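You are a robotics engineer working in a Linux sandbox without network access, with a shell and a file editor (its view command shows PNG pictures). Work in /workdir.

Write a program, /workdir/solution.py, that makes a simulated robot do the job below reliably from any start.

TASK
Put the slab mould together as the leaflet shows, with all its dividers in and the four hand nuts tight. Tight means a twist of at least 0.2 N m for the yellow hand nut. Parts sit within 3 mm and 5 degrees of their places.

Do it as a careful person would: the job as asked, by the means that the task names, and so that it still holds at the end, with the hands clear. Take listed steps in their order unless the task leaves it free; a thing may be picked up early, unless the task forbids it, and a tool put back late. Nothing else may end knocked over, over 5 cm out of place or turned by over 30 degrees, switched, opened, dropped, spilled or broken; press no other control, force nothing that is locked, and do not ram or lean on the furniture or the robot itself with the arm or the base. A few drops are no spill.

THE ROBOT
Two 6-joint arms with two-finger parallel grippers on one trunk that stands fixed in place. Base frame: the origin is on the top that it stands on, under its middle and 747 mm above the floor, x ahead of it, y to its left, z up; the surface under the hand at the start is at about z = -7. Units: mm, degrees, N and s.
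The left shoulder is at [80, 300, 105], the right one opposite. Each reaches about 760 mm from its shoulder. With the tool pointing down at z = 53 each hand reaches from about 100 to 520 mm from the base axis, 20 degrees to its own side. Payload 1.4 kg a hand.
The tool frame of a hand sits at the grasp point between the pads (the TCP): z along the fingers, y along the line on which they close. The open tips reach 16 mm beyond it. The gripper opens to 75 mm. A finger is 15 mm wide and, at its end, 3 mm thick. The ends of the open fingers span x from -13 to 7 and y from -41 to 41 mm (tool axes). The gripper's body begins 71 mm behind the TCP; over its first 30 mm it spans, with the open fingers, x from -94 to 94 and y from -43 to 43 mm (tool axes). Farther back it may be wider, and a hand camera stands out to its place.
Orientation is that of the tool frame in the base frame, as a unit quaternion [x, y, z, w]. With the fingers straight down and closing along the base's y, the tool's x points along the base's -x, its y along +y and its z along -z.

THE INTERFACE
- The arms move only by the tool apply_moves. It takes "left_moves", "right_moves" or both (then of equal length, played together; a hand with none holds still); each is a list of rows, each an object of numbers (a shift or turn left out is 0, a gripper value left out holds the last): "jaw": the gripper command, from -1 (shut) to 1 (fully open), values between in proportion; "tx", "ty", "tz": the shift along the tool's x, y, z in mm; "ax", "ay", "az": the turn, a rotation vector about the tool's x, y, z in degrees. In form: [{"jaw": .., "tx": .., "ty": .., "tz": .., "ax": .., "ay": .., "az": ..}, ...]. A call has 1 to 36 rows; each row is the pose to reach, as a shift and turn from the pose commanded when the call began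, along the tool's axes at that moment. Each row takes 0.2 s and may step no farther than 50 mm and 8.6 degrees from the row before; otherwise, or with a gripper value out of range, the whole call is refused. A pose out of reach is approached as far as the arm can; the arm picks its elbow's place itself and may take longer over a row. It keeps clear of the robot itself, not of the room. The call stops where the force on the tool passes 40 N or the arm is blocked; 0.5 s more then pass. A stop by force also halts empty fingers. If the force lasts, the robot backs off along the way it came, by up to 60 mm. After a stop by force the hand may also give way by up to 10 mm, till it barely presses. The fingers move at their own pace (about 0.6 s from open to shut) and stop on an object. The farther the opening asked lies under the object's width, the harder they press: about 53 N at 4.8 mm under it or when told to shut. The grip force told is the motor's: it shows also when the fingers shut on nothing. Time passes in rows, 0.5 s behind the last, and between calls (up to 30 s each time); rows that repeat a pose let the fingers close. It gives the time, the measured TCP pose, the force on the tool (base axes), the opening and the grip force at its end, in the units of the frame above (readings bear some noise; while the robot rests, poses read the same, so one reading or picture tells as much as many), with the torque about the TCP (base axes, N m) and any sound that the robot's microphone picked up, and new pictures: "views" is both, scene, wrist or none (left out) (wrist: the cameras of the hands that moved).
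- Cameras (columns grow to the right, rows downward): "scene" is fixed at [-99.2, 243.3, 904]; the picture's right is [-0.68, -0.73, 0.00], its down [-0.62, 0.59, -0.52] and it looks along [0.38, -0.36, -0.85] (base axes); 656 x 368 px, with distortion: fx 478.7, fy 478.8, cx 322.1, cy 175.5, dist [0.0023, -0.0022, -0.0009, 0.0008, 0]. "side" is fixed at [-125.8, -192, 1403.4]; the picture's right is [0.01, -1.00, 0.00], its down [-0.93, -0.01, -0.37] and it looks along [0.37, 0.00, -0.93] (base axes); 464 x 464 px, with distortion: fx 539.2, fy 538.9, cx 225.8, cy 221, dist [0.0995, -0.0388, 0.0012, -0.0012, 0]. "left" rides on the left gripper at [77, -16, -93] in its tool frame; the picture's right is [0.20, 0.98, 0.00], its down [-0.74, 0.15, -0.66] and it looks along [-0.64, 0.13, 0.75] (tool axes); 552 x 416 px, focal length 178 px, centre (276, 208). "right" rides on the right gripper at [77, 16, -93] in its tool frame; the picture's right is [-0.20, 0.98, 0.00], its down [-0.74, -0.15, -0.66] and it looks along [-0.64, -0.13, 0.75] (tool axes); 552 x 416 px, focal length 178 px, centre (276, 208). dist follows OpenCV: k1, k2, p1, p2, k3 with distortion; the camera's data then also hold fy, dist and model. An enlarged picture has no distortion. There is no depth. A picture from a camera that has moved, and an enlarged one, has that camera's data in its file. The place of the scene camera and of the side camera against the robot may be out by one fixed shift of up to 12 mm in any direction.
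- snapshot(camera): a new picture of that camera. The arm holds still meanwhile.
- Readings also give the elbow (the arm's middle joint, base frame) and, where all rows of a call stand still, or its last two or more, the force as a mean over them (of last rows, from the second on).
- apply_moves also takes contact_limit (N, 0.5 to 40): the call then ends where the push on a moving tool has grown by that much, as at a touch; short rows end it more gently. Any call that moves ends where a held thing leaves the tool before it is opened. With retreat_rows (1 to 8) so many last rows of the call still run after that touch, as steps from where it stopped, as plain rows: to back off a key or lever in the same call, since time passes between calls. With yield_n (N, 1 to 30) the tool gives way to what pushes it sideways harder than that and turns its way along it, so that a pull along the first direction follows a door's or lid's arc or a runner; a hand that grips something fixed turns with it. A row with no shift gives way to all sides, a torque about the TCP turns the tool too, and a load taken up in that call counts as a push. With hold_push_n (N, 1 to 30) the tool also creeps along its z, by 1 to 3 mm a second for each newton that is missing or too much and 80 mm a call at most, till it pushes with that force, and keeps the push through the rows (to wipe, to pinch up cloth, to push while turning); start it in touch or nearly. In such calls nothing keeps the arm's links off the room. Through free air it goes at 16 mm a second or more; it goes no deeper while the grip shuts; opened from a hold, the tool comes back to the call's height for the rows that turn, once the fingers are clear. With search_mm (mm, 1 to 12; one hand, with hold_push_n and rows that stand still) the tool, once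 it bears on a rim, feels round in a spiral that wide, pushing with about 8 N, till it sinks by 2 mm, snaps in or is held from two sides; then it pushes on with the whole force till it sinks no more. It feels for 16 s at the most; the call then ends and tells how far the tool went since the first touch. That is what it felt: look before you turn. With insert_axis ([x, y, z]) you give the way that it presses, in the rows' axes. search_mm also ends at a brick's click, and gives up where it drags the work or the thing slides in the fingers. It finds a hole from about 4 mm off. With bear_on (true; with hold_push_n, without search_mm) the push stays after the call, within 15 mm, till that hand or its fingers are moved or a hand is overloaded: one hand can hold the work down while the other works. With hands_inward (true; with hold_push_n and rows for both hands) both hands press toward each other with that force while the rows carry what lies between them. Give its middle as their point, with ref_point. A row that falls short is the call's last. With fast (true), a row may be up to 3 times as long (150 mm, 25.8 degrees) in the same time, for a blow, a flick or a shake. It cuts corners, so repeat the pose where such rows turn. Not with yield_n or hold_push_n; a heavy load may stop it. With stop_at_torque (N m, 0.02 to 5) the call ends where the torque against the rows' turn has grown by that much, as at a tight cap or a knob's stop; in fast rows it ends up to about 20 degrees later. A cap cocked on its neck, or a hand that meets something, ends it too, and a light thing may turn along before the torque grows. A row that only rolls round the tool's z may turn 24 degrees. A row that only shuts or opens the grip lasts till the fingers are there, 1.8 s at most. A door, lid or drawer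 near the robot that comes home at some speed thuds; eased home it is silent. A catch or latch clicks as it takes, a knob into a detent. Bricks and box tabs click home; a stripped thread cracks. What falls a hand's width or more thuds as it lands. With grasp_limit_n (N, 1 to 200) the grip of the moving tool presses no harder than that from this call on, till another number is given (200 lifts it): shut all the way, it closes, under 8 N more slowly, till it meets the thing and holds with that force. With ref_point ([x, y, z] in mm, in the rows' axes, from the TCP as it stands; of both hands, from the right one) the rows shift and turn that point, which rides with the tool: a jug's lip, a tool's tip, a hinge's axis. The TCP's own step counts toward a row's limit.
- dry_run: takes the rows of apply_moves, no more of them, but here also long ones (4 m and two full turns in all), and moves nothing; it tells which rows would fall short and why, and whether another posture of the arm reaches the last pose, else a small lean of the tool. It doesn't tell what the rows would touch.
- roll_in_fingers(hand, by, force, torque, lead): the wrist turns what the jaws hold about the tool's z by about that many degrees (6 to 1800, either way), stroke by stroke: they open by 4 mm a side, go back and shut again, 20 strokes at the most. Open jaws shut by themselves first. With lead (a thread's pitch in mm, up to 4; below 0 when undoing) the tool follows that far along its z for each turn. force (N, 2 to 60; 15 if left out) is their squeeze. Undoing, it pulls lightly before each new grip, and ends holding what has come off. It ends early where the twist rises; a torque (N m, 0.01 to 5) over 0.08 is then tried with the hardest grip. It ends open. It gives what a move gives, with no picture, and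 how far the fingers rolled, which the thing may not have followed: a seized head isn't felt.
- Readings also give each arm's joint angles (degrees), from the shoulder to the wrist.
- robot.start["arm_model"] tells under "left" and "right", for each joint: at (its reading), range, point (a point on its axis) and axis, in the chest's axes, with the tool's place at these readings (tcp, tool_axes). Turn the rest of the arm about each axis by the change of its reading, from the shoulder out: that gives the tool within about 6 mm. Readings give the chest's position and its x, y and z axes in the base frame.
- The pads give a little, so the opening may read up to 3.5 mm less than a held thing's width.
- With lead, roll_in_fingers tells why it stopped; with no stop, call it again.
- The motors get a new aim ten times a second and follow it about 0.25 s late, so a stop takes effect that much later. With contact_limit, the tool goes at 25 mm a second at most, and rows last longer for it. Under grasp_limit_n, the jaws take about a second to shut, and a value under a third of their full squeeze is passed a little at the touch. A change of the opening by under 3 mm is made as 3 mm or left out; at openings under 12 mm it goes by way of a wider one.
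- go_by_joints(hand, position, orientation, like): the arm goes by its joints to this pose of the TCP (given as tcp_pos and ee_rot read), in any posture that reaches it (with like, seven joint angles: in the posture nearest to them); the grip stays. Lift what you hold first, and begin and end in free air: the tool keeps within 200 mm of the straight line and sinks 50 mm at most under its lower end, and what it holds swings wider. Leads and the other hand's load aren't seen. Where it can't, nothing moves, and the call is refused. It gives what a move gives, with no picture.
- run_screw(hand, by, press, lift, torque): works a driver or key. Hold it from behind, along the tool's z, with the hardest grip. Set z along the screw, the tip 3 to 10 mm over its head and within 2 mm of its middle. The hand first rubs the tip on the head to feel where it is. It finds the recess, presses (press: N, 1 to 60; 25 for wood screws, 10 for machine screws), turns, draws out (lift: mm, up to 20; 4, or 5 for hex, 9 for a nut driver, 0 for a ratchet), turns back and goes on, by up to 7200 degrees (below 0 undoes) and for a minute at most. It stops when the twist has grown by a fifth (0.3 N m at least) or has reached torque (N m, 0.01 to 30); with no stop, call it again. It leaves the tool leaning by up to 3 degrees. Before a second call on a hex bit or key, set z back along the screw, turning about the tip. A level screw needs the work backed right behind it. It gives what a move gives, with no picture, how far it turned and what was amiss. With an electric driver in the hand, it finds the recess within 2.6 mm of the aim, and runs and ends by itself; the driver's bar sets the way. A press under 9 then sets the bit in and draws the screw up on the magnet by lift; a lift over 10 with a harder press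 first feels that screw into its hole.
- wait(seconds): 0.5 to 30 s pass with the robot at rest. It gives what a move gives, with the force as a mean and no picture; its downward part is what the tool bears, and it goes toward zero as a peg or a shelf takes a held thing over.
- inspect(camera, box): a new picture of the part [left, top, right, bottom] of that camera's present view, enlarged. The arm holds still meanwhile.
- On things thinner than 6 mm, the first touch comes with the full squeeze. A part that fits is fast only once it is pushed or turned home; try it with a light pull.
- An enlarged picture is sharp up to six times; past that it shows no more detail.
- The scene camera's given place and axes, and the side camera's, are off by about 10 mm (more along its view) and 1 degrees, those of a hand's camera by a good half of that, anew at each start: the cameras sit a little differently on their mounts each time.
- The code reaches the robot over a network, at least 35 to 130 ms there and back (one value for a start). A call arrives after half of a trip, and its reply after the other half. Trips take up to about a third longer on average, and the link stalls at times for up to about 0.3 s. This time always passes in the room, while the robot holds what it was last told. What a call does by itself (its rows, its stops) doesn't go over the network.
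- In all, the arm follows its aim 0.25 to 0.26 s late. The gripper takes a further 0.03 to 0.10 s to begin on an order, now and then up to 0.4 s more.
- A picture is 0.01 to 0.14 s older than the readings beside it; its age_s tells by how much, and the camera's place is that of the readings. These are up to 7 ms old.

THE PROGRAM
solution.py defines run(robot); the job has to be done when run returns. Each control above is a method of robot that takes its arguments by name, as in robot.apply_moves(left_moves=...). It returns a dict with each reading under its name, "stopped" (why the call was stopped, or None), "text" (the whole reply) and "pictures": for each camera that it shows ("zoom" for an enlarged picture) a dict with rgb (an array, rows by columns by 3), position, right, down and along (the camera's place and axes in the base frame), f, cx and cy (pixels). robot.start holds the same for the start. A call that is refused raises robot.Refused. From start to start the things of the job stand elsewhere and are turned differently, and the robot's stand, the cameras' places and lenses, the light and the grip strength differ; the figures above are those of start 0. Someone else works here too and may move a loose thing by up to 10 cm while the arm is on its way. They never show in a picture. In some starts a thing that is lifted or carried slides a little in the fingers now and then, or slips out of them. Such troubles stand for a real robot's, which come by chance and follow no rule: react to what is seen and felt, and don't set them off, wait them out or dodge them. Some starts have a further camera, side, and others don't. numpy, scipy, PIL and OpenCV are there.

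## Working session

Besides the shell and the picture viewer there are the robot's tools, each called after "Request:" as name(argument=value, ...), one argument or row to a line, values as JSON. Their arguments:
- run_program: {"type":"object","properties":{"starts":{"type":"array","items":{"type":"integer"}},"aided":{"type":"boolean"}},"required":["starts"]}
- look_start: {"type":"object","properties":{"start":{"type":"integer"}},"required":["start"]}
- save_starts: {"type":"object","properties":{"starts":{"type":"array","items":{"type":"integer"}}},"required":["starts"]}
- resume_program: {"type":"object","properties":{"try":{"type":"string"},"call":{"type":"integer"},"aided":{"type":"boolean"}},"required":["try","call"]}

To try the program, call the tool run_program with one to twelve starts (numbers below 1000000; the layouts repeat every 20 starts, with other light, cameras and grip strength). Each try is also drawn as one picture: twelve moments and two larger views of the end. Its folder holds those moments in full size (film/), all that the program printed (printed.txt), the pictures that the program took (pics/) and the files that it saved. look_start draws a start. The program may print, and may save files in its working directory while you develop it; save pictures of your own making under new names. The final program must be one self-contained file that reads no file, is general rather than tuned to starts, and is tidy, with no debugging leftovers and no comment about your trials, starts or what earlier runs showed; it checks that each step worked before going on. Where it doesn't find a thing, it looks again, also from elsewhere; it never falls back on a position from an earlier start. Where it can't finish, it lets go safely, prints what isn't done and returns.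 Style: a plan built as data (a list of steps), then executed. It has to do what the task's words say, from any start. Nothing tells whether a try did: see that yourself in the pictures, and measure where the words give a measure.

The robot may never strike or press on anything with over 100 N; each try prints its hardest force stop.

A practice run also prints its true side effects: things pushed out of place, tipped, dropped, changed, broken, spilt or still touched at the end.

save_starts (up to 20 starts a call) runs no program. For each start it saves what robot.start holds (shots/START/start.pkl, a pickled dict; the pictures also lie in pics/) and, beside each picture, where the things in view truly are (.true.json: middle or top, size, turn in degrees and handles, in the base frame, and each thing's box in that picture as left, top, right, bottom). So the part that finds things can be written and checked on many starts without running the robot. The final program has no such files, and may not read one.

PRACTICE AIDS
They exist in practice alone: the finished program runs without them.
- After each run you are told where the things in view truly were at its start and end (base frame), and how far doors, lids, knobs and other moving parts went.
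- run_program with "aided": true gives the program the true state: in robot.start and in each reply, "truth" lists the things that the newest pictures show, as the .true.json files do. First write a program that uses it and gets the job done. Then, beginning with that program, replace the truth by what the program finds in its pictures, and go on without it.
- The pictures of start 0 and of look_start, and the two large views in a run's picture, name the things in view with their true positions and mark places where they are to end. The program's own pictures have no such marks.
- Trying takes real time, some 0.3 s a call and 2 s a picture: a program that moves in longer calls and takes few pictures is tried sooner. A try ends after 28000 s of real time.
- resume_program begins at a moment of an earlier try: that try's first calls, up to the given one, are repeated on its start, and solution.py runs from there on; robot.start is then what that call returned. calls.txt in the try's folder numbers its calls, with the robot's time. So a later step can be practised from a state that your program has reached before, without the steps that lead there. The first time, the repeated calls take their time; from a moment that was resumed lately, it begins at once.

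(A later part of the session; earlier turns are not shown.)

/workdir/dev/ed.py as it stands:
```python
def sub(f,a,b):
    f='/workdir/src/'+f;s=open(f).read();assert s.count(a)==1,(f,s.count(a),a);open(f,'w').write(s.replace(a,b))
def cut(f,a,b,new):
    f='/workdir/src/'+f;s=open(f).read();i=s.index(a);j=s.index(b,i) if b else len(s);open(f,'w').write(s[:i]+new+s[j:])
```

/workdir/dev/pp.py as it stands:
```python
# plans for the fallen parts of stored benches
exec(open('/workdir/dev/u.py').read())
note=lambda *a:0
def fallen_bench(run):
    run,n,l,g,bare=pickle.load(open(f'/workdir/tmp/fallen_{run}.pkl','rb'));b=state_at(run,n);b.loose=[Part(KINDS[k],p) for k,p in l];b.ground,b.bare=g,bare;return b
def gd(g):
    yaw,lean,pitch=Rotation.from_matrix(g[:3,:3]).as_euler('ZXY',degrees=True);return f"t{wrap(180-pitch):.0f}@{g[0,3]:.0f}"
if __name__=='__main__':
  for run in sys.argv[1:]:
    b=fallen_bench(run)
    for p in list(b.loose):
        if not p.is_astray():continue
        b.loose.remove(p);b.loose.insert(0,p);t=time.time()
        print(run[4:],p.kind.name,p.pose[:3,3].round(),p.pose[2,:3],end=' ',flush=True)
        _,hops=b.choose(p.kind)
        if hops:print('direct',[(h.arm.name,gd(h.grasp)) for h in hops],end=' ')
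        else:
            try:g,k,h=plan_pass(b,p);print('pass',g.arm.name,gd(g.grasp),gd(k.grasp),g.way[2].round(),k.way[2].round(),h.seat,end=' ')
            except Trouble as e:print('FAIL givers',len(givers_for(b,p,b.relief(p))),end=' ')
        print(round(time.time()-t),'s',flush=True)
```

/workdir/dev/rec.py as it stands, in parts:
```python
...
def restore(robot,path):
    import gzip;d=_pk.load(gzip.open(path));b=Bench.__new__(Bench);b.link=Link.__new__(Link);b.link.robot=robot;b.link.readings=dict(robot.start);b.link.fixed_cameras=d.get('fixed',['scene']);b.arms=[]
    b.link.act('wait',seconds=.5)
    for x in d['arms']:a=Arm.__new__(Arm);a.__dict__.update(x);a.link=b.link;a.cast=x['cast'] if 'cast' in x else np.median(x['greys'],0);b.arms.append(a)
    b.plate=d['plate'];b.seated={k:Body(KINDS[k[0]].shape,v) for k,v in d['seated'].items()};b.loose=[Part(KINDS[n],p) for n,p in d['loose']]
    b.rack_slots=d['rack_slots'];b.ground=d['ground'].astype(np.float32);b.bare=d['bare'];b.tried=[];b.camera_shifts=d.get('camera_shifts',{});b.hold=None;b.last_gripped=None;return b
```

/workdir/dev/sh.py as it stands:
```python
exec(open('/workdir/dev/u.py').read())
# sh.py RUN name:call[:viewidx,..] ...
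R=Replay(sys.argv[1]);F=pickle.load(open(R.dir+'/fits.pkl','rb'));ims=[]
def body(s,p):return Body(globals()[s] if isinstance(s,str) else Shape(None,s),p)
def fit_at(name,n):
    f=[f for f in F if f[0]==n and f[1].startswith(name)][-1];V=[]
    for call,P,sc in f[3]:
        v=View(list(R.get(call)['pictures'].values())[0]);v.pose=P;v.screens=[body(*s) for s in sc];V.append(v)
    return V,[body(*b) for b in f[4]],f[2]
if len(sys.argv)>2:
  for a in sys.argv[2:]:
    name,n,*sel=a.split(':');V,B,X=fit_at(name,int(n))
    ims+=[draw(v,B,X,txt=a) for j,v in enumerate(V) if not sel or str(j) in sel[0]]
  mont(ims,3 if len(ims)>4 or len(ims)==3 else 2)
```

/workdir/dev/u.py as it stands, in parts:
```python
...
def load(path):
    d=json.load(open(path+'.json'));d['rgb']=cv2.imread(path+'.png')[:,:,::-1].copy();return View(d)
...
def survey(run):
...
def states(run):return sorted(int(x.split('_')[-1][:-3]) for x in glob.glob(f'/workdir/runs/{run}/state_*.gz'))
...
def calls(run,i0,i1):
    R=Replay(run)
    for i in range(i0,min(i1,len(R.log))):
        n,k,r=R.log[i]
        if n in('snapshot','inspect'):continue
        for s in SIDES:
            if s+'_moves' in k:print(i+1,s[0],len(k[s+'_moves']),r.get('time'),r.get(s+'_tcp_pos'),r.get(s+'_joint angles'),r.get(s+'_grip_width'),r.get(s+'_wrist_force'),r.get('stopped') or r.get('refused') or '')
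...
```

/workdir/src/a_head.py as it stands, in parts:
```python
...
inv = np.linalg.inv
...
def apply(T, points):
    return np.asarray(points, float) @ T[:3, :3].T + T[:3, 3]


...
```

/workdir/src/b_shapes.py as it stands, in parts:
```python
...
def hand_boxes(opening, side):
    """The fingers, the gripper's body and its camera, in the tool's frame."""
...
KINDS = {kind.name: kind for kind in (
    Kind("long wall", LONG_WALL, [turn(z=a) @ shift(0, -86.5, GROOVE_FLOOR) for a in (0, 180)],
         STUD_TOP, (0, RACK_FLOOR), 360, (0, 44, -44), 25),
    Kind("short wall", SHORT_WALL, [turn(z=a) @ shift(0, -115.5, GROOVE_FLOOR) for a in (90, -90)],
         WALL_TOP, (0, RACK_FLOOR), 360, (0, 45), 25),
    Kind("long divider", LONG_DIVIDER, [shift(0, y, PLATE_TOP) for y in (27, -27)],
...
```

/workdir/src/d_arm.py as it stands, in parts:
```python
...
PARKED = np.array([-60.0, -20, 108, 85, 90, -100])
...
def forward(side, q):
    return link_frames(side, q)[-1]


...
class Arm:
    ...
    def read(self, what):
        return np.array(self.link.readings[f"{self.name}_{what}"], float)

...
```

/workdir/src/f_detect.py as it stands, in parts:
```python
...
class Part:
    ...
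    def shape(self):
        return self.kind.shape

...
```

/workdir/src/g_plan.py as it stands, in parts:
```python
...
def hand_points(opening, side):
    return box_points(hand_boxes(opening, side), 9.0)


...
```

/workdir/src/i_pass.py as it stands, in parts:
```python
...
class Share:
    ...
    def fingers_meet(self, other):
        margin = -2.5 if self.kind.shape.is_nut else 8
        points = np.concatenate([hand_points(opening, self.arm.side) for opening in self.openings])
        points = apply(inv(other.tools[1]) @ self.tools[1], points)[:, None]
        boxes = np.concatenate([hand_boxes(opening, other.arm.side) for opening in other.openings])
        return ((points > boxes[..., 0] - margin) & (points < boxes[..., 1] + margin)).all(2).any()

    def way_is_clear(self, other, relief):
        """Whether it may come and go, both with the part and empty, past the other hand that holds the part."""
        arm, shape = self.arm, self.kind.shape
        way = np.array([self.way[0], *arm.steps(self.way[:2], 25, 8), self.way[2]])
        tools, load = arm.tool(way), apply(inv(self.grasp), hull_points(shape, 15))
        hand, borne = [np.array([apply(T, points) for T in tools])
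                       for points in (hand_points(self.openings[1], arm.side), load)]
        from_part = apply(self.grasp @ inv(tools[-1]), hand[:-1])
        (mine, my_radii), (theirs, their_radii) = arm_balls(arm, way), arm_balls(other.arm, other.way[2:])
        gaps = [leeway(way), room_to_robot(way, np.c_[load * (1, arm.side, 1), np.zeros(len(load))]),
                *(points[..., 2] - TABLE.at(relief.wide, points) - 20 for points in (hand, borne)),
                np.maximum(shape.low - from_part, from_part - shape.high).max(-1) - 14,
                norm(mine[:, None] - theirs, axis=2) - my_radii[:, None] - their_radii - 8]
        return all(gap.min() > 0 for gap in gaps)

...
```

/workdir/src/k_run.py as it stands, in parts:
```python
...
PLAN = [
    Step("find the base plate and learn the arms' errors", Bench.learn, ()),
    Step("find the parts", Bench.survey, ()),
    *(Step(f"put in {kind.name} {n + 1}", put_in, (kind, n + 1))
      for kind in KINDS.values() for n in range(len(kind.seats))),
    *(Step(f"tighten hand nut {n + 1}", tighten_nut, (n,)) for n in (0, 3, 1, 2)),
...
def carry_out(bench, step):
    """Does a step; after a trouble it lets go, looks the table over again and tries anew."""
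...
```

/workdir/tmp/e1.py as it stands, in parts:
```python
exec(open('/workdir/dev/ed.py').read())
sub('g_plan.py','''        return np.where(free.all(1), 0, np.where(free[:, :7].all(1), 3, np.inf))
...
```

```bash
cd /workdir && cat > dev/m5.py <<'EOF'
def dev_main(robot):
    b=restore(robot,STATE);b.last_gripped=LAST
    for a in b.arms:a.aim=forward(a.side,PARKED);a.trim=np.zeros(6);a.jaw=14.
    if 'BENCH' in globals():
        _,_,l,b.ground,b.bare=_pk.load(open(BENCH,'rb'));b.loose=[Part(KINDS[k],p) for k,p in l]
    else:b.survey()
    for step in PLAN[2+len(b.seated):][:STEPS]:
        if not carry_out(b,step):break
EOF
python3 - <<'EOF'
exec(open('/workdir/dev/u.py').read())
for r in ('024_start89','026_start111'):
    n=pickle.load(open(f'tmp/fallen_{r}.pkl','rb'))[1];print(r,n,max(x for x in states(r) if x<=n));calls(r,n-3,n+1)
EOF
cat dev/build.py
```

```text
024_start89 435 344
435 r 21 553.1 [125.8, -503.6, 182.7] [-60.5, -19.9, 0.0, 108.3, 84.8, 90.0, -100.1] 13.4 [-0.2, -0.6, 0.2] 
436 l 1 570.9 [127.3, 503.6, 184.2] [-60.0, -19.7, 0.0, 107.8, 85.1, 90.0, -99.9] 14.0 [0.3, 0.1, 0.7] 
026_start111 1534 1384
1534 r 21 1460.2 [127.2, -503.8, 186.4] [-60.1, -19.9, 0.0, 107.4, 85.3, 89.9, -99.6] 13.8 [0.0, -0.4, 0.5] 
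1535 l 1 1466.8 [126.2, 505.8, 185.6] [-60.6, -19.6, 0.0, 107.5, 84.9, 89.9, -99.9] 14.3 [-0.9, -1.4, -2.6] 
import sys,glob
s=''.join(open(f).read() for f in sorted(glob.glob('/workdir/src/[a-y]_*.py')))
if len(sys.argv)>1:
    s=s.replace('\ndef run(robot):','\ndef real_run(robot):')+open('/workdir/dev/rec.py').read()+''.join(open(a).read() if a.endswith('.py') else a+'\n' for a in sys.argv[1:])
compile(s,'solution.py','exec');open('/workdir/solution.py','w').write(s);print(len(s.split('\n')),'lines')
```

```bash
cd /workdir && python3 dev/build.py dev/m5.py "STATE='/workdir/runs/024_start89/state_344.gz';LAST='short wall';STEPS=1"
```

```text
2751 lines
```

Request:
resume_program(
  try="024_start89",
  call=435,
)

```text
start 89: the program ran to its end; ended at 775 s after 178 calls; force stops 0; side effects: none; picture: runs/027_start89/film.png
truly, at the start (base frame, mm): long mould wall middle [360.0, -287.0, 23.0], turned 1.0 degrees; short mould wall middle [358.0, -203.0, 23.0], turned 1.0 degrees; long mould wall middle [359.0, -245.0, 23.0], turned 1.0 degrees; short mould wall middle [358.0, -161.0, 23.0], turned 1.0 degrees; long divider middle [386.0, 433.0, 19.0], turned 5.0 degrees; long divider middle [388.0, 401.0, 19.0], turned 5.0 degrees; short divider middle [391.0, 369.0, 19.0], turned 5.0 degrees; short divider middle [394.0, 337.0, 19.0], turned 5.0 degrees; short divider middle [396.0, 305.0, 19.0], turned 5.0 degrees; short divider middle [399.0, 273.0, 19.0], turned 5.0 degrees; clamp bar middle [505.0, -379.0, -3.0], turned -179.0 degrees; clamp bar middle [268.0, -484.0, -3.0], turned -169.0 degrees; yellow hand nut middle [504.0, 513.0, -2.0], turned 121.0 degrees; yellow hand nut middle [312.0, 561.0, -2.0], turned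 -155.0 degrees; yellow hand nut middle [541.0, 384.0, -2.0], turned -35.0 degrees; yellow hand nut middle [299.0, 503.0, -2.0], turned -57.0 degrees
truly, at the end (base frame, mm): long mould wall middle [254.0, 53.0, 27.0], turned -89.0 degrees; short mould wall middle [342.0, -61.0, 27.0], turned 1.0 degrees; long mould wall middle [427.0, 55.0, 27.0], turned 91.0 degrees; short mould wall middle [340.0, 170.0, 27.0], turned 1.0 degrees; long divider middle [386.0, 433.0, 19.0], turned 5.0 degrees; long divider middle [388.0, 401.0, 19.0], turned 5.0 degrees; short divider middle [391.0, 369.0, 19.0], turned 5.0 degrees; short divider middle [394.0, 337.0, 19.0], turned 5.0 degrees; short divider middle [396.0, 305.0, 19.0], turned 5.0 degrees; short divider middle [399.0, 273.0, 19.0], turned 5.0 degrees; clamp bar middle [505.0, -379.0, -3.0], turned -179.0 degrees; clamp bar middle [268.0, -484.0, -3.0], turned -169.0 degrees; yellow hand nut middle [504.0, 513.0, -2.0], turned 121.0 degrees; yellow hand nut middle [312.0, 561.0, -2.0], turned -155.0 degrees; yellow hand nut middle [541.0, 384.0, -2.0], turned -35.0 degrees; yellow hand nut middle [299.0, 503.0, -2.0], turned -57.0 degrees
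real s 203 cpu 33 calls 178
```

```bash
cd /workdir && grep -v "^[0-9]* mould" runs/027_start89/notes.txt | cut -c1-220
```

```text
90 ! mould at 0.92 0.74 [-0.71 -0.38  0.25 -0.13 -0.03  0.06]
90 ! in seat short wall 0 0.31 251 [ 0.28  1.57 20.27  3.99 -0.76  0.13]
90 ! fallen short wall 0.95 [166.71 -24.85   7.5 ] [ 0. -1.  0.]
90 hop short wall pass left [-30.     0.    18.42   0.    -7.     0.  ] [ 45.    -0.    42.89  57.11  -0.   170.7 ] [ 61.49 -14.98 115.22  39.18  86.17 -78.12] [ 27.72 -23.06 130.09  30.38  42.25  33.11] 0
94 part sup 1.00 n 279 sd [0.08 0.1  0.19 0.35 0.13 0.07] [ 0.27 -1.74  0.27  0.04 -0.31 -0.22]
99 gripped 47.8 [ 0.17  0.    0.73  0.   -0.06 -0.  ]
107 offered sup 0.86 n 144 sd [0.44 0.33 0.29 0.39 0.18 0.08] [-0.26  0.4  -0.65  0.14 -0.8   0.04]
111 offered sup 0.82 n 134 sd [0.44 0.31 0.25 0.36 0.16 0.08] [-0.07  0.19  0.38  0.14  0.08 -0.08]
115 taken 14.5 47.8 [-0.1  0.9  0.6]
131 sight sup 0.74 n 169 sd [0.22 0.15 0.37 0.15 0.29 0.09] [ 0.3   0.16  1.35 -0.3  -0.59 -0.05]
131 held 0.74 [ 0.61  0.16  0.26 -0.3  -0.75 -0.05]
142 sight sup 0.70 n 164 sd [0.21 0.16 0.43 0.15 0.27 0.09] [-1.   -0.38  0.89 -0.1   1.4   0.4 ]
142 held 0.7 [-0.4  -0.38  1.14 -0.1   0.65  0.4 ]
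142 lined up [-0.35 -0.48 52.85 -0.32 -1.06 55.9 ]
152 sight sup 0.75 n 155 sd [0.28 0.17 0.45 0.18 0.29 0.1 ] [ 1.1  -0.21 -0.74 -0.01 -0.72  0.16]
152 held 0.75 [ 0.69 -0.21  0.39 -0.01 -0.06  0.16]
152 at mouth [  1.32  -0.02 -11.95   1.34   0.62 -14.35] [ 0.   0.4 -1.3]
153 down [ 0.1   1.1  18.37  0.11  1.76 17.1 ] [ 0.  -0.3 -0.6]
154 down [-0.61  0.62  1.57 -0.61  1.17  0.67] [-0.5 -0.4 -0.8]
155 down [-0.95  0.34 -0.2  -0.94  0.78  0.91] [ 1.6  4.1 -0.6]
165 sight sup 0.85 n 121 sd [0.45 0.29 0.35 0.29 0.25 0.11] [ 0.35 -0.33 -0.41 -0.09 -0.2   0.41]
165 held 0.85 [ 1.04 -0.33 -0.02 -0.09 -0.26  0.41]
165 end [-0.51  0.05 -0.44 -0.51 -0.48  0.62]
178 sight sup 0.92 n 308 sd [0.3  0.31 0.18 0.36 0.11 0.06] [-0.65 -0.13 -0.18 -0.16 -0.09  0.08]
178 left [-0.65 -0.01 -0.06 -0.65 -0.25 -0.31]
178 === STATE put in short wall 2 773.5
```

View /workdir/runs/027_start89/film.png

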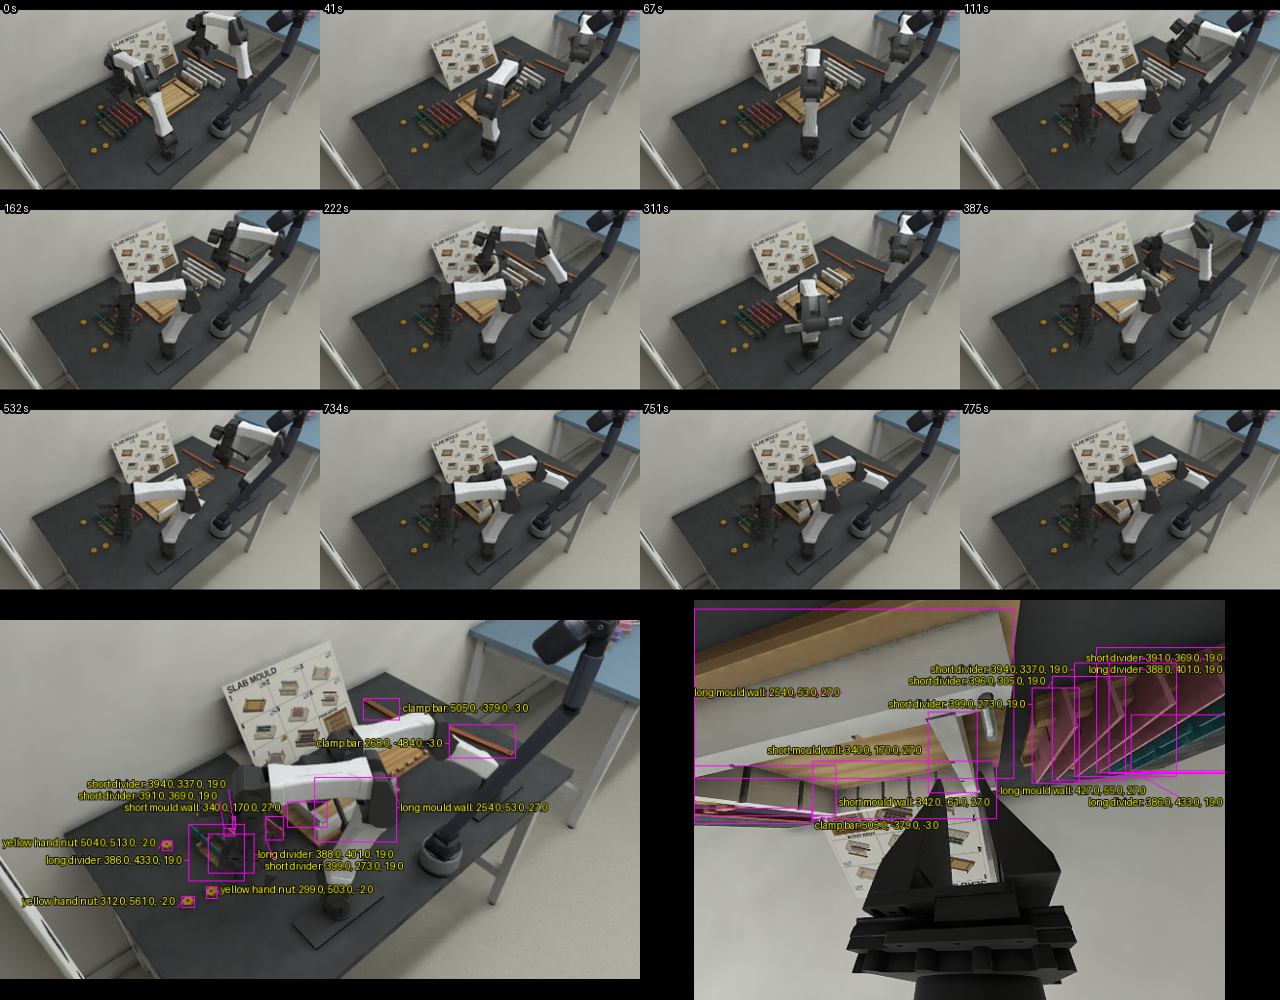

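```bash
cd /workdir && python3 dev/build.py dev/m5.py "STATE='/workdir/runs/026_start111/state_1384.gz';LAST='hand nut';STEPS=1"
```

```text
2751 lines
```

Request:
resume_program(
  try="026_start111",
  call=1534,
)

```text
start 111: the program ran to its end; ended at 2064 s after 476 calls; force stops 0; side effects: none; picture: runs/028_start111/film.png
truly, at the start (base frame, mm): long mould wall middle [317.0, -258.0, 23.0], turned -4.0 degrees; short mould wall middle [323.0, -175.0, 23.0], turned -4.0 degrees; long mould wall middle [320.0, -217.0, 23.0], turned -4.0 degrees; short mould wall middle [326.0, -133.0, 23.0], turned -4.0 degrees; long divider middle [353.0, 446.0, 19.0], turned 3.0 degrees; long divider middle [355.0, 414.0, 19.0], turned 3.0 degrees; short divider middle [357.0, 382.0, 19.0], turned 3.0 degrees; short divider middle [359.0, 350.0, 19.0], turned 3.0 degrees; short divider middle [360.0, 318.0, 19.0], turned 3.0 degrees; short divider middle [362.0, 286.0, 19.0], turned 3.0 degrees; clamp bar middle [346.0, -322.0, -3.0], turned 1.0 degrees; clamp bar middle [212.0, -434.0, -3.0], turned 174.0 degrees; yellow hand nut middle [408.0, 512.0, -3.0], turned -121.0 degrees; yellow hand nut middle [224.0, 308.0, -3.0], turned 23.0 degrees; yellow hand nut middle [546.0, 569.0, -3.0], turned 131.0 degrees; yellow hand nut middle [267.0, 527.0, -3.0], turned 170.0 degrees
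truly, at the end (base frame, mm): long mould wall middle [224.0, 75.0, 27.0], turned -89.0 degrees; short mould wall middle [312.0, -39.0, 27.0], turned 1.0 degrees; long mould wall middle [397.0, 78.0, 27.0], turned 91.0 degrees; short mould wall middle [309.0, 192.0, 27.0], turned -179.0 degrees; long divider middle [283.0, 76.0, 31.0], turned -89.0 degrees; long divider middle [337.0, 77.0, 31.0], turned -89.0 degrees; short divider middle [309.0, 143.0, 31.0], turned 1.0 degrees; short divider middle [310.0, 10.0, 31.0], turned 1.0 degrees; short divider middle [310.0, 99.0, 31.0], turned 1.0 degrees; short divider middle [310.0, 54.0, 31.0], turned 1.0 degrees; clamp bar middle [398.0, 78.0, 57.0], turned 91.0 degrees; clamp bar middle [224.0, 75.0, 57.0], turned -89.0 degrees; yellow hand nut middle [226.0, -64.0, 75.0], turned 34.0 degrees; yellow hand nut middle [394.0, 217.0, 75.0], turned -162.0 degrees; yellow hand nut middle [368.0, 77.0, 17.0], turned -27.0 degrees; yellow hand nut middle [222.0, 214.0, 75.0], turned 9.0 degrees
put in hand nut 4: the hand nut is not between the fingers
put in hand nut 4: no way was found to bring a hand nut to its seat
put in hand nut 4: no way was found to bring a hand nut to its seat
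put in hand nut 4: no way was found to bring a hand nut to its seat
put in hand nut 4: no way was found to bring a hand nut to its seat
real s 504 cpu 126 calls 476
```

```bash
cd /workdir && grep -v "^[0-9]* mould" runs/028_start111/notes.txt | cut -c1-220
```

```text
89 ! mould at 0.83 0.67 [-0.03  0.25  0.17 -0.08  0.    0.05]
89 ! in seat hand nut 3 0.23 88 [-0.03  0.12 -9.38  4.06 -2.98  7.29]
89 ! fallen hand nut 0.88 [340.22 -73.09  33.  ] [ 0. -0. -1.]
89 hop hand nut pass left [  1.2  -0.   17.5   0.   -0.  180. ] [ -1.49  -2.57  19.15   7.85 -13.6   59.64] [ 26.71   2.2  130.62 -63.53  31.68  80.16] [ 19.37 -14.55 120.36   4.91  32.98  72.76] None
93 part sup 0.85 n 29 sd [0.87 0.41 1.13 0.42 0.41 1.24] [-0.23 -1.37  0.13  0.01  0.04 -0.05]
98 gripped 24.6 [-1.6  -0.    2.27 -0.    0.01  0.  ]
106 offered sup 0.98 n 125 sd [0.35 0.39 0.57 1.05 1.13 0.76] [-0.48 -2.22  6.17 -0.15 -9.22  1.26]
110 offered sup 0.90 n 119 sd [0.39 0.41 0.53 0.81 0.82 0.79] [-0.14  0.26 -0.84 -0.22 -1.09  0.3 ]
115 taken 28.1 24.3 [-0.4 -2.5 -0.1]
119 # 1636.5 ['heard: thud']
121 ! TROUBLE 1644.3 the hand nut is not between the fingers
212 ! mould at 0.75 0.54 [ 0.04  0.01  0.27 -0.22  0.03 -0.02]
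212 ! in seat hand nut 3 0.15 78 [ 0.55 -0.73 -4.11  5.16  3.53 13.95]
212 ! fallen hand nut 0.94 [368.75  65.37  20.  ] [0. 0. 1.]
212 ! TROUBLE 1735.3 no way was found to bring a hand nut to its seat
297 ! mould at 0.78 0.55 [ 0.16  0.29  0.38  0.02 -0.02  0.03]
297 ! in seat hand nut 3 0.12 42 [-0.45  0.08 -2.04 -0.99  0.75 16.19]
297 ! fallen hand nut 0.93 [368.64  65.33  20.  ] [0. 0. 1.]
297 ! TROUBLE 1835.6 no way was found to bring a hand nut to its seat
386 ! mould at 0.84 0.66 [ 0.09 -0.1   0.12  0.05  0.03  0.03]
386 ! in seat hand nut 3 0.18 75 [-0.41 -0.02  1.32  0.63  0.16 -9.05]
386 ! fallen hand nut 0.96 [369.86  65.04  20.  ] [0. 0. 1.]
386 ! TROUBLE 1938.6 no way was found to bring a hand nut to its seat
474 ! mould at 0.78 0.65 [-0.29 -0.52 -0.16  0.05  0.03 -0.07]
474 ! in seat hand nut 3 0.14 49 [ 0.63 -0.26  1.29  3.11  3.77 22.61]
474 ! fallen hand nut 0.96 [369.5  65.3  20. ] [0. 0. 1.]
474 ! TROUBLE 2041.0 no way was found to bring a hand nut to its seat
```

```bash
cd /workdir && python3 - <<'EOF'
exec(open('/workdir/dev/u.py').read())
calls('028_start111',94,122)
EOF
python3 dev/sh.py 028_start111 offered:106:0 offered:106:1 offered:110:0 offered:110:1
```

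```text
95 l 2 1583.3 [339.4, -52.2, 42.6] [57.9, 47.4, 0.0, 57.4, 70.7, 99.7, -29.3] 36.2 [1.0, -1.7, 1.1] 
96 l 9 1585.6 [340.6, -52.4, 37.9] [57.8, 48.0, 0.0, 57.5, 70.3, 99.8, -29.3] 36.2 [-0.2, -0.7, 0.4] 
97 l 9 1588.1 [340.5, -51.2, 34.4] [57.7, 48.0, 0.0, 58.1, 69.8, 99.7, -29.2] 36.2 [-3.9, 5.9, -1.6] 
98 l 2 1589.3 [340.8, -51.8, 37.0] [57.7, 48.1, 0.0, 57.4, 70.3, 99.7, -29.2] 24.6 [-0.3, 1.5, -0.4] 
99 l 5 1590.9 [340.7, -50.6, 87.8] [57.6, 48.5, 0.0, 45.1, 81.8, 99.7, -29.3] 24.6 [3.3, -5.4, 1.4] 
100 l 28 1597.1 [304.7, 260.9, 195.1] [0.4, -5.3, 0.0, 93.3, 84.8, 89.8, 57.0] 24.6 [0.9, -1.1, 1.4] 
101 l 21 1601.8 [314.4, -11.3, 281.5] [26.6, 2.2, 0.0, 131.2, -64.3, 31.2, 80.7] 24.6 [-1.1, 0.1, -0.4] 
102 r 36 1609.6 [312.5, -77.0, 303.9] [11.7, -15.6, 0.0, 117.3, 14.7, 26.1, 66.9] 40.8 [0.2, -0.1, -1.3] 
103 r 1 1610.4 [312.5, -77.2, 303.8] [11.7, -15.6, 0.0, 117.3, 14.7, 26.1, 66.9] 40.8 [0.2, -0.2, 1.2] 
107 r 2 1612.7 [304.1, -65.1, 303.0] [16.7, -18.0, 0.0, 112.4, 27.0, 38.3, 61.9] 40.8 [-0.8, -1.3, -2.3] 
111 r 1 1614.7 [304.4, -63.4, 303.2] [17.4, -18.0, 0.0, 111.8, 27.8, 39.7, 61.7] 40.8 [-0.5, -0.7, -3.2] 
112 r 2 1615.7 [302.4, -43.7, 300.2] [21.8, -17.7, 0.0, 113.0, 23.5, 43.5, 64.6] 40.8 [0.6, -0.3, 1.5] 
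113 r 9 1618.0 [304.8, -39.5, 296.1] [22.5, -16.9, 0.0, 113.2, 22.6, 44.4, 65.3] 40.8 [0.1, -0.2, 0.6] 
114 r 9 1620.4 [305.8, -41.1, 294.5] [22.0, -16.8, 0.0, 113.5, 22.5, 43.7, 64.9] 40.8 [0.3, 0.6, 0.0] 
115 r 2 1626.2 [305.2, -40.7, 295.6] [22.1, -16.9, 0.0, 113.5, 22.3, 43.7, 65.3] 28.1 [-0.4, -2.5, -0.1] 
116 l 1 1627.0 [314.7, -11.1, 280.4] [26.5, 2.2, 0.0, 131.2, -64.0, 31.1, 80.5] 24.3 [0.1, 1.4, -0.6] 
117 l 2 1628.1 [315.4, -11.3, 276.2] [26.5, 2.2, 0.0, 131.6, -63.0, 31.4, 80.5] 43.2 [-0.6, 1.1, -0.2] 
118 l 4 1629.5 [308.3, 6.1, 273.5] [24.1, 1.6, 0.0, 135.2, -69.8, 28.7, 84.7] 43.2 [1.3, -18.9, 2.4] 
119 l 32 1636.5 [130.0, 503.8, 184.5] [-59.4, -19.6, 0.0, 107.6, 84.9, 90.0, -99.6] 43.5 [1.7, -0.2, 0.5] 
120 r 19 1640.9 [400.2, -402.4, 194.1] [-23.8, 12.8, 0.0, 74.8, 85.1, 90.1, 91.6] 0.0 [-1.2, 1.3, -1.2] 
121 r 14 1644.3 [226.8, -486.1, 25.2] [-47.9, -2.9, 0.0, 129.7, 43.0, 100.5, 42.4] 0.0 [0.9, 0.2, 0.5] 
122 l 1 1645.1 [131.5, 504.7, 184.3] [-59.2, -19.4, 0.0, 107.6, 84.7, 90.0, -99.6] 43.5 [-1.2, 0.8, -0.5] 
```

View /workdir/tmp/a.png

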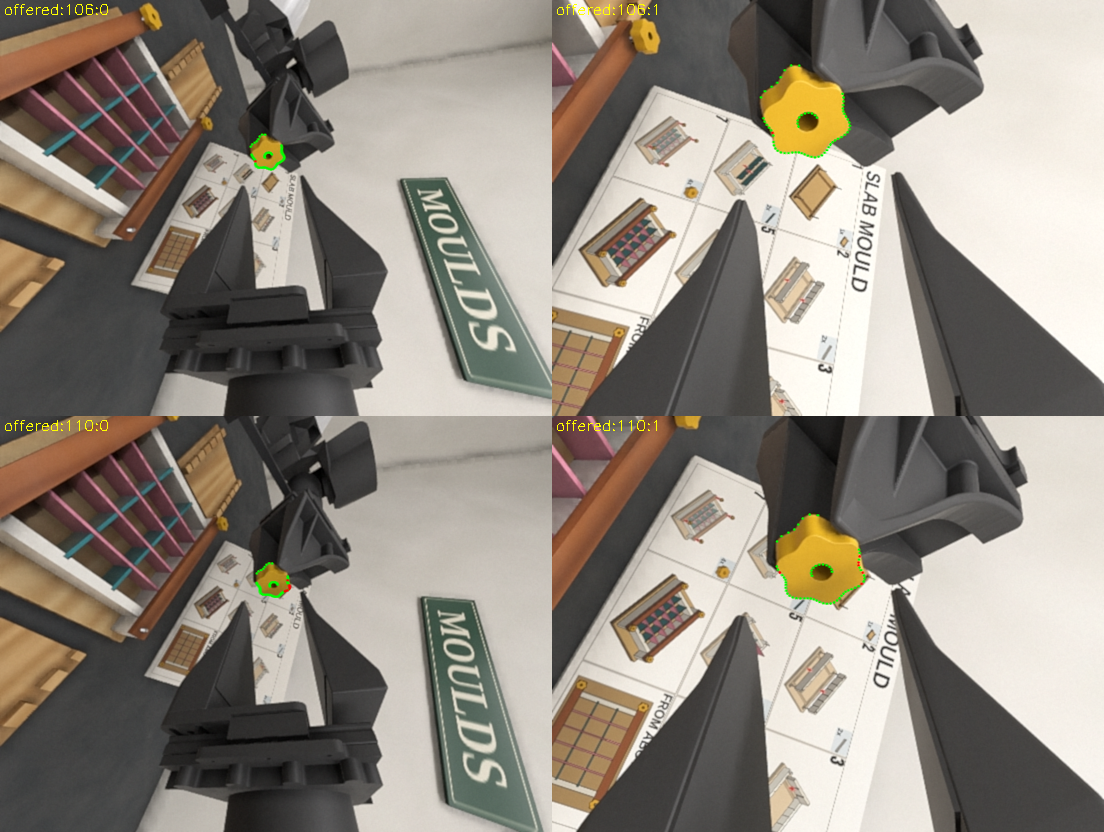

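```bash
cd /workdir && cat > tmp/e.py <<'EOF'
exec(open('/workdir/dev/ed.py').read())
cut('i_pass.py','''        margin = -2.5 if self.kind''','''    def way_is_clear''','''        """Whether the hands are in each other's way; on a nut, their fingertips just interlock crosswise."""
        relative = inv(other.tools[1]) @ self.tools[1]
        if self.kind.shape.is_nut and abs(relative[1, 1]) > 0.2:
            return True
        margin = -2.5 if self.kind.shape.is_nut else 8
        points = np.concatenate([hand_points(opening, self.arm.side) for opening in self.openings])
        points = apply(relative, points)[:, None]
        boxes = np.concatenate([hand_boxes(opening, other.arm.side) for opening in other.openings])
        return ((points > boxes[..., 0] - margin) & (points < boxes[..., 1] + margin)).all(2).any()

''')
EOF
python3 tmp/e.py; python3 dev/pp.py 026_start111 025_start8 025_start12 | grep nut;  python3 dev/build.py dev/m5.py "STATE='/workdir/runs/026_start111/state_1384.gz';LAST='hand nut';STEPS=1;TRIES=2;BENCH='/workdir/tmp/fallen_026_start111.pkl'"
```

```text
start111 hand nut [339. -74.  33.] [ 0.  0. -1.] pass left t22@4 t15@-3 [ 45.  -5. 145. -64.  71.  73.] [ 10. -15. 120.  45.  22.  97.] None 4 s
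start8 hand nut [160. 255.  13.] [ 0. -0. -1.] pass left t-10@-0 t7@1 [ 29. -29. 132.  -2.  29.  -1.] [ 42. -26. 143. -22.  36. -79.] None 4 s
start8 hand nut [235. 113.  13.] [ 0. -0. -1.] pass left t0@1 t7@1 [ 30. -22. 138. -25.  32.  77.] [ 37. -28. 144. -38.  38.   3.] None 4 s
start12 hand nut [241.  58.  13.] [ 0.  0. -1.] pass left t15@1 t7@1 [ 20. -10. 147. -51.  36. 100.] [ 31.  -6. 136. -51.  33.  25.] None 5 s
start12 hand nut [456. 142.  13.] [ 0.  0. -1.] pass left t0@1 t7@1 [ 20. -28. 151. -36.  27. -14.] [ 39.  -3. 146. -56.  27. -95.] None 5 s
2755 lines
```

Request:
resume_program(
  try="026_start111",
  call=1534,
)

```text
start 111: the program ran to its end; ended at 1610 s after 109 calls; force stops 0; side effects: none; picture: runs/029_start111/film.png
truly, at the start (base frame, mm): long mould wall middle [317.0, -258.0, 23.0], turned -4.0 degrees; short mould wall middle [323.0, -175.0, 23.0], turned -4.0 degrees; long mould wall middle [320.0, -217.0, 23.0], turned -4.0 degrees; short mould wall middle [326.0, -133.0, 23.0], turned -4.0 degrees; long divider middle [353.0, 446.0, 19.0], turned 3.0 degrees; long divider middle [355.0, 414.0, 19.0], turned 3.0 degrees; short divider middle [357.0, 382.0, 19.0], turned 3.0 degrees; short divider middle [359.0, 350.0, 19.0], turned 3.0 degrees; short divider middle [360.0, 318.0, 19.0], turned 3.0 degrees; short divider middle [362.0, 286.0, 19.0], turned 3.0 degrees; clamp bar middle [346.0, -322.0, -3.0], turned 1.0 degrees; clamp bar middle [212.0, -434.0, -3.0], turned 174.0 degrees; yellow hand nut middle [408.0, 512.0, -3.0], turned -121.0 degrees; yellow hand nut middle [224.0, 308.0, -3.0], turned 23.0 degrees; yellow hand nut middle [546.0, 569.0, -3.0], turned 131.0 degrees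; yellow hand nut middle [267.0, 527.0, -3.0], turned 170.0 degrees
truly, at the end (base frame, mm): long mould wall middle [224.0, 75.0, 27.0], turned -89.0 degrees; short mould wall middle [312.0, -39.0, 27.0], turned 1.0 degrees; long mould wall middle [397.0, 78.0, 27.0], turned 91.0 degrees; short mould wall middle [309.0, 192.0, 27.0], turned -179.0 degrees; long divider middle [283.0, 76.0, 31.0], turned -89.0 degrees; long divider middle [337.0, 77.0, 31.0], turned -89.0 degrees; short divider middle [309.0, 143.0, 31.0], turned 1.0 degrees; short divider middle [310.0, 10.0, 31.0], turned 1.0 degrees; short divider middle [310.0, 99.0, 31.0], turned 1.0 degrees; short divider middle [310.0, 54.0, 31.0], turned 1.0 degrees; clamp bar middle [398.0, 78.0, 57.0], turned 91.0 degrees; clamp bar middle [224.0, 75.0, 57.0], turned -89.0 degrees; yellow hand nut middle [226.0, -64.0, 75.0], turned 34.0 degrees; yellow hand nut middle [394.0, 217.0, 75.0], turned -162.0 degrees; yellow hand nut middle [341.0, -61.0, 17.0], turned -149.0 degrees; yellow hand nut middle [222.0, 214.0, 75.0], turned 9.0 degrees
put in hand nut 4: the hand nut is not where it was
put in hand nut 4: the hand nut is not between the fingers
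real s 107 cpu 28 calls 109
```

```bash
cd /workdir && grep -v "^[0-9]* mould" runs/029_start111/notes.txt | cut -c1-220
```

```text
1 hop hand nut pass left [  3.73  -0.    19.52  34.35  -0.   176.69] [ -2.97   0.    19.15   0.   -15.     0.  ] [ 45.22  -5.18 144.86 -64.01  71.23  73.21] [  9.66 -14.71 119.51  45.49  21.92  96.86] None
5 part sup 0.00 n 0 sd [3.17 3.17 1.26 0.42 0.42 1.52] [0. 0. 0. 0. 0. 0.]
5 part sup 0.00 n 0 sd [ 9.06  9.06  1.26  0.42  0.42 15.  ] [0. 0. 0. 0. 0. 0.]
5 ! TROUBLE 1473.1 the hand nut is not where it was
94 ! mould at 0.76 0.53 [ 0.51 -0.55 -0.41 -0.02 -0.05  0.08]
94 ! in seat hand nut 3 0.2 117 [-0.58  0.5  -6.86  4.37 -2.09 14.67]
94 ! fallen hand nut 0.91 [340.95 -73.07  33.  ] [ 0. -0. -1.]
94 hop hand nut pass right [  1.2  -0.   17.5   0.   -0.  180. ] [  4.54  -0.    19.61  46.59  -0.   173.87] [ 34.85  -5.05 132.61 -50.24  53.01  51.01] [13.52 -2.37 97.88 51.42 34.66 72.57] None
99 part sup 0.94 n 81 sd [0.33 0.11 0.79 0.42 0.44 0.87] [ 0.05  0.21 -0.49  0.02 -0.15  0.2 ]
104 gripped 20.0 [-1.02 -0.   -0.74  0.   -0.09 -0.  ]
104 ! TROUBLE 1599.3 the hand nut is not between the fingers
```

```bash
cd /workdir && python3 - <<'EOF'
exec(open('/workdir/dev/u.py').read())
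calls('029_start111',94,122)
EOF
python3 dev/sh.py 029_start111 part:5:0 part:5:1 part:99:0 part:99:1
```

```text
95 r 24 1589.4 [343.0, -65.0, 61.9] [29.4, 11.8, 0.0, 108.9, 51.4, 81.3, 109.8] 36.7 [1.9, 1.2, 1.3] 
100 r 1 1592.4 [342.7, -65.2, 61.5] [29.3, 11.8, 0.0, 109.0, 51.4, 81.3, 109.8] 36.7 [0.2, 0.4, 0.0] 
101 r 2 1593.4 [341.6, -65.8, 40.2] [29.3, 13.0, 0.0, 112.7, 46.4, 81.3, 109.9] 36.7 [0.6, -0.1, 0.1] 
102 r 9 1595.8 [339.5, -66.8, 33.3] [29.5, 13.5, 0.0, 113.6, 45.4, 81.6, 110.1] 36.7 [-0.2, -0.4, 0.4] 
103 r 9 1598.1 [341.7, -65.7, 34.3] [29.5, 13.6, 0.0, 113.3, 45.4, 81.6, 110.1] 36.7 [-0.2, -0.3, -0.7] 
104 r 2 1599.3 [341.5, -64.8, 37.0] [29.5, 13.2, 0.0, 113.3, 45.3, 81.2, 110.0] 20.0 [-0.9, -0.1, -0.8] 
105 l 1 1600.1 [126.1, 505.6, 184.6] [-60.7, -19.5, 0.0, 107.5, 85.1, 90.0, -100.5] 14.3 [-0.5, -0.1, 0.0] 
106 r 1 1600.8 [340.6, -64.5, 37.1] [29.5, 13.2, 0.0, 113.3, 45.5, 81.1, 110.1] 20.0 [1.7, -0.1, -0.6] 
107 r 2 1602.0 [340.5, -64.8, 36.9] [29.5, 13.2, 0.0, 113.3, 45.6, 81.2, 110.1] 30.0 [0.4, -0.9, -0.3] 
108 r 12 1605.0 [339.4, -65.9, 123.3] [29.5, 8.9, 0.0, 98.1, 65.3, 81.1, 110.0] 30.0 [0.0, 0.0, -0.6] 
109 r 21 1609.8 [127.2, -502.0, 186.0] [-59.8, -20.3, 0.0, 107.8, 85.2, 90.1, -99.4] 30.0 [1.2, -0.9, 0.0] Traceback (most recent call last):
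  File "/workdir/dev/sh.py", line 13, in <module>
    ims+=[draw(v,B,X,txt=a) for j,v in enumerate(V) if not sel or str(j) in sel[0]]
          ~~~~^^^^^^^^^^^^^
  File "<string>", line 19, in draw
  File "/workdir/src/c_vision.py", line 73, in __init__
    samples = np.concatenate([b.shape.samples[::stride] @ b.pose[:3, :3].T for b in bodies])
                              ~~~~~~~~~~~~~~~~~~~~~~~~~~^~~~~~~~~~~~~~~~~~
ValueError: matmul: Input operand 1 has a mismatch in its core dimension 0, with gufunc signature (n?,k),(k,m?)->(n?,m?) (size 3 is different from 0)
```

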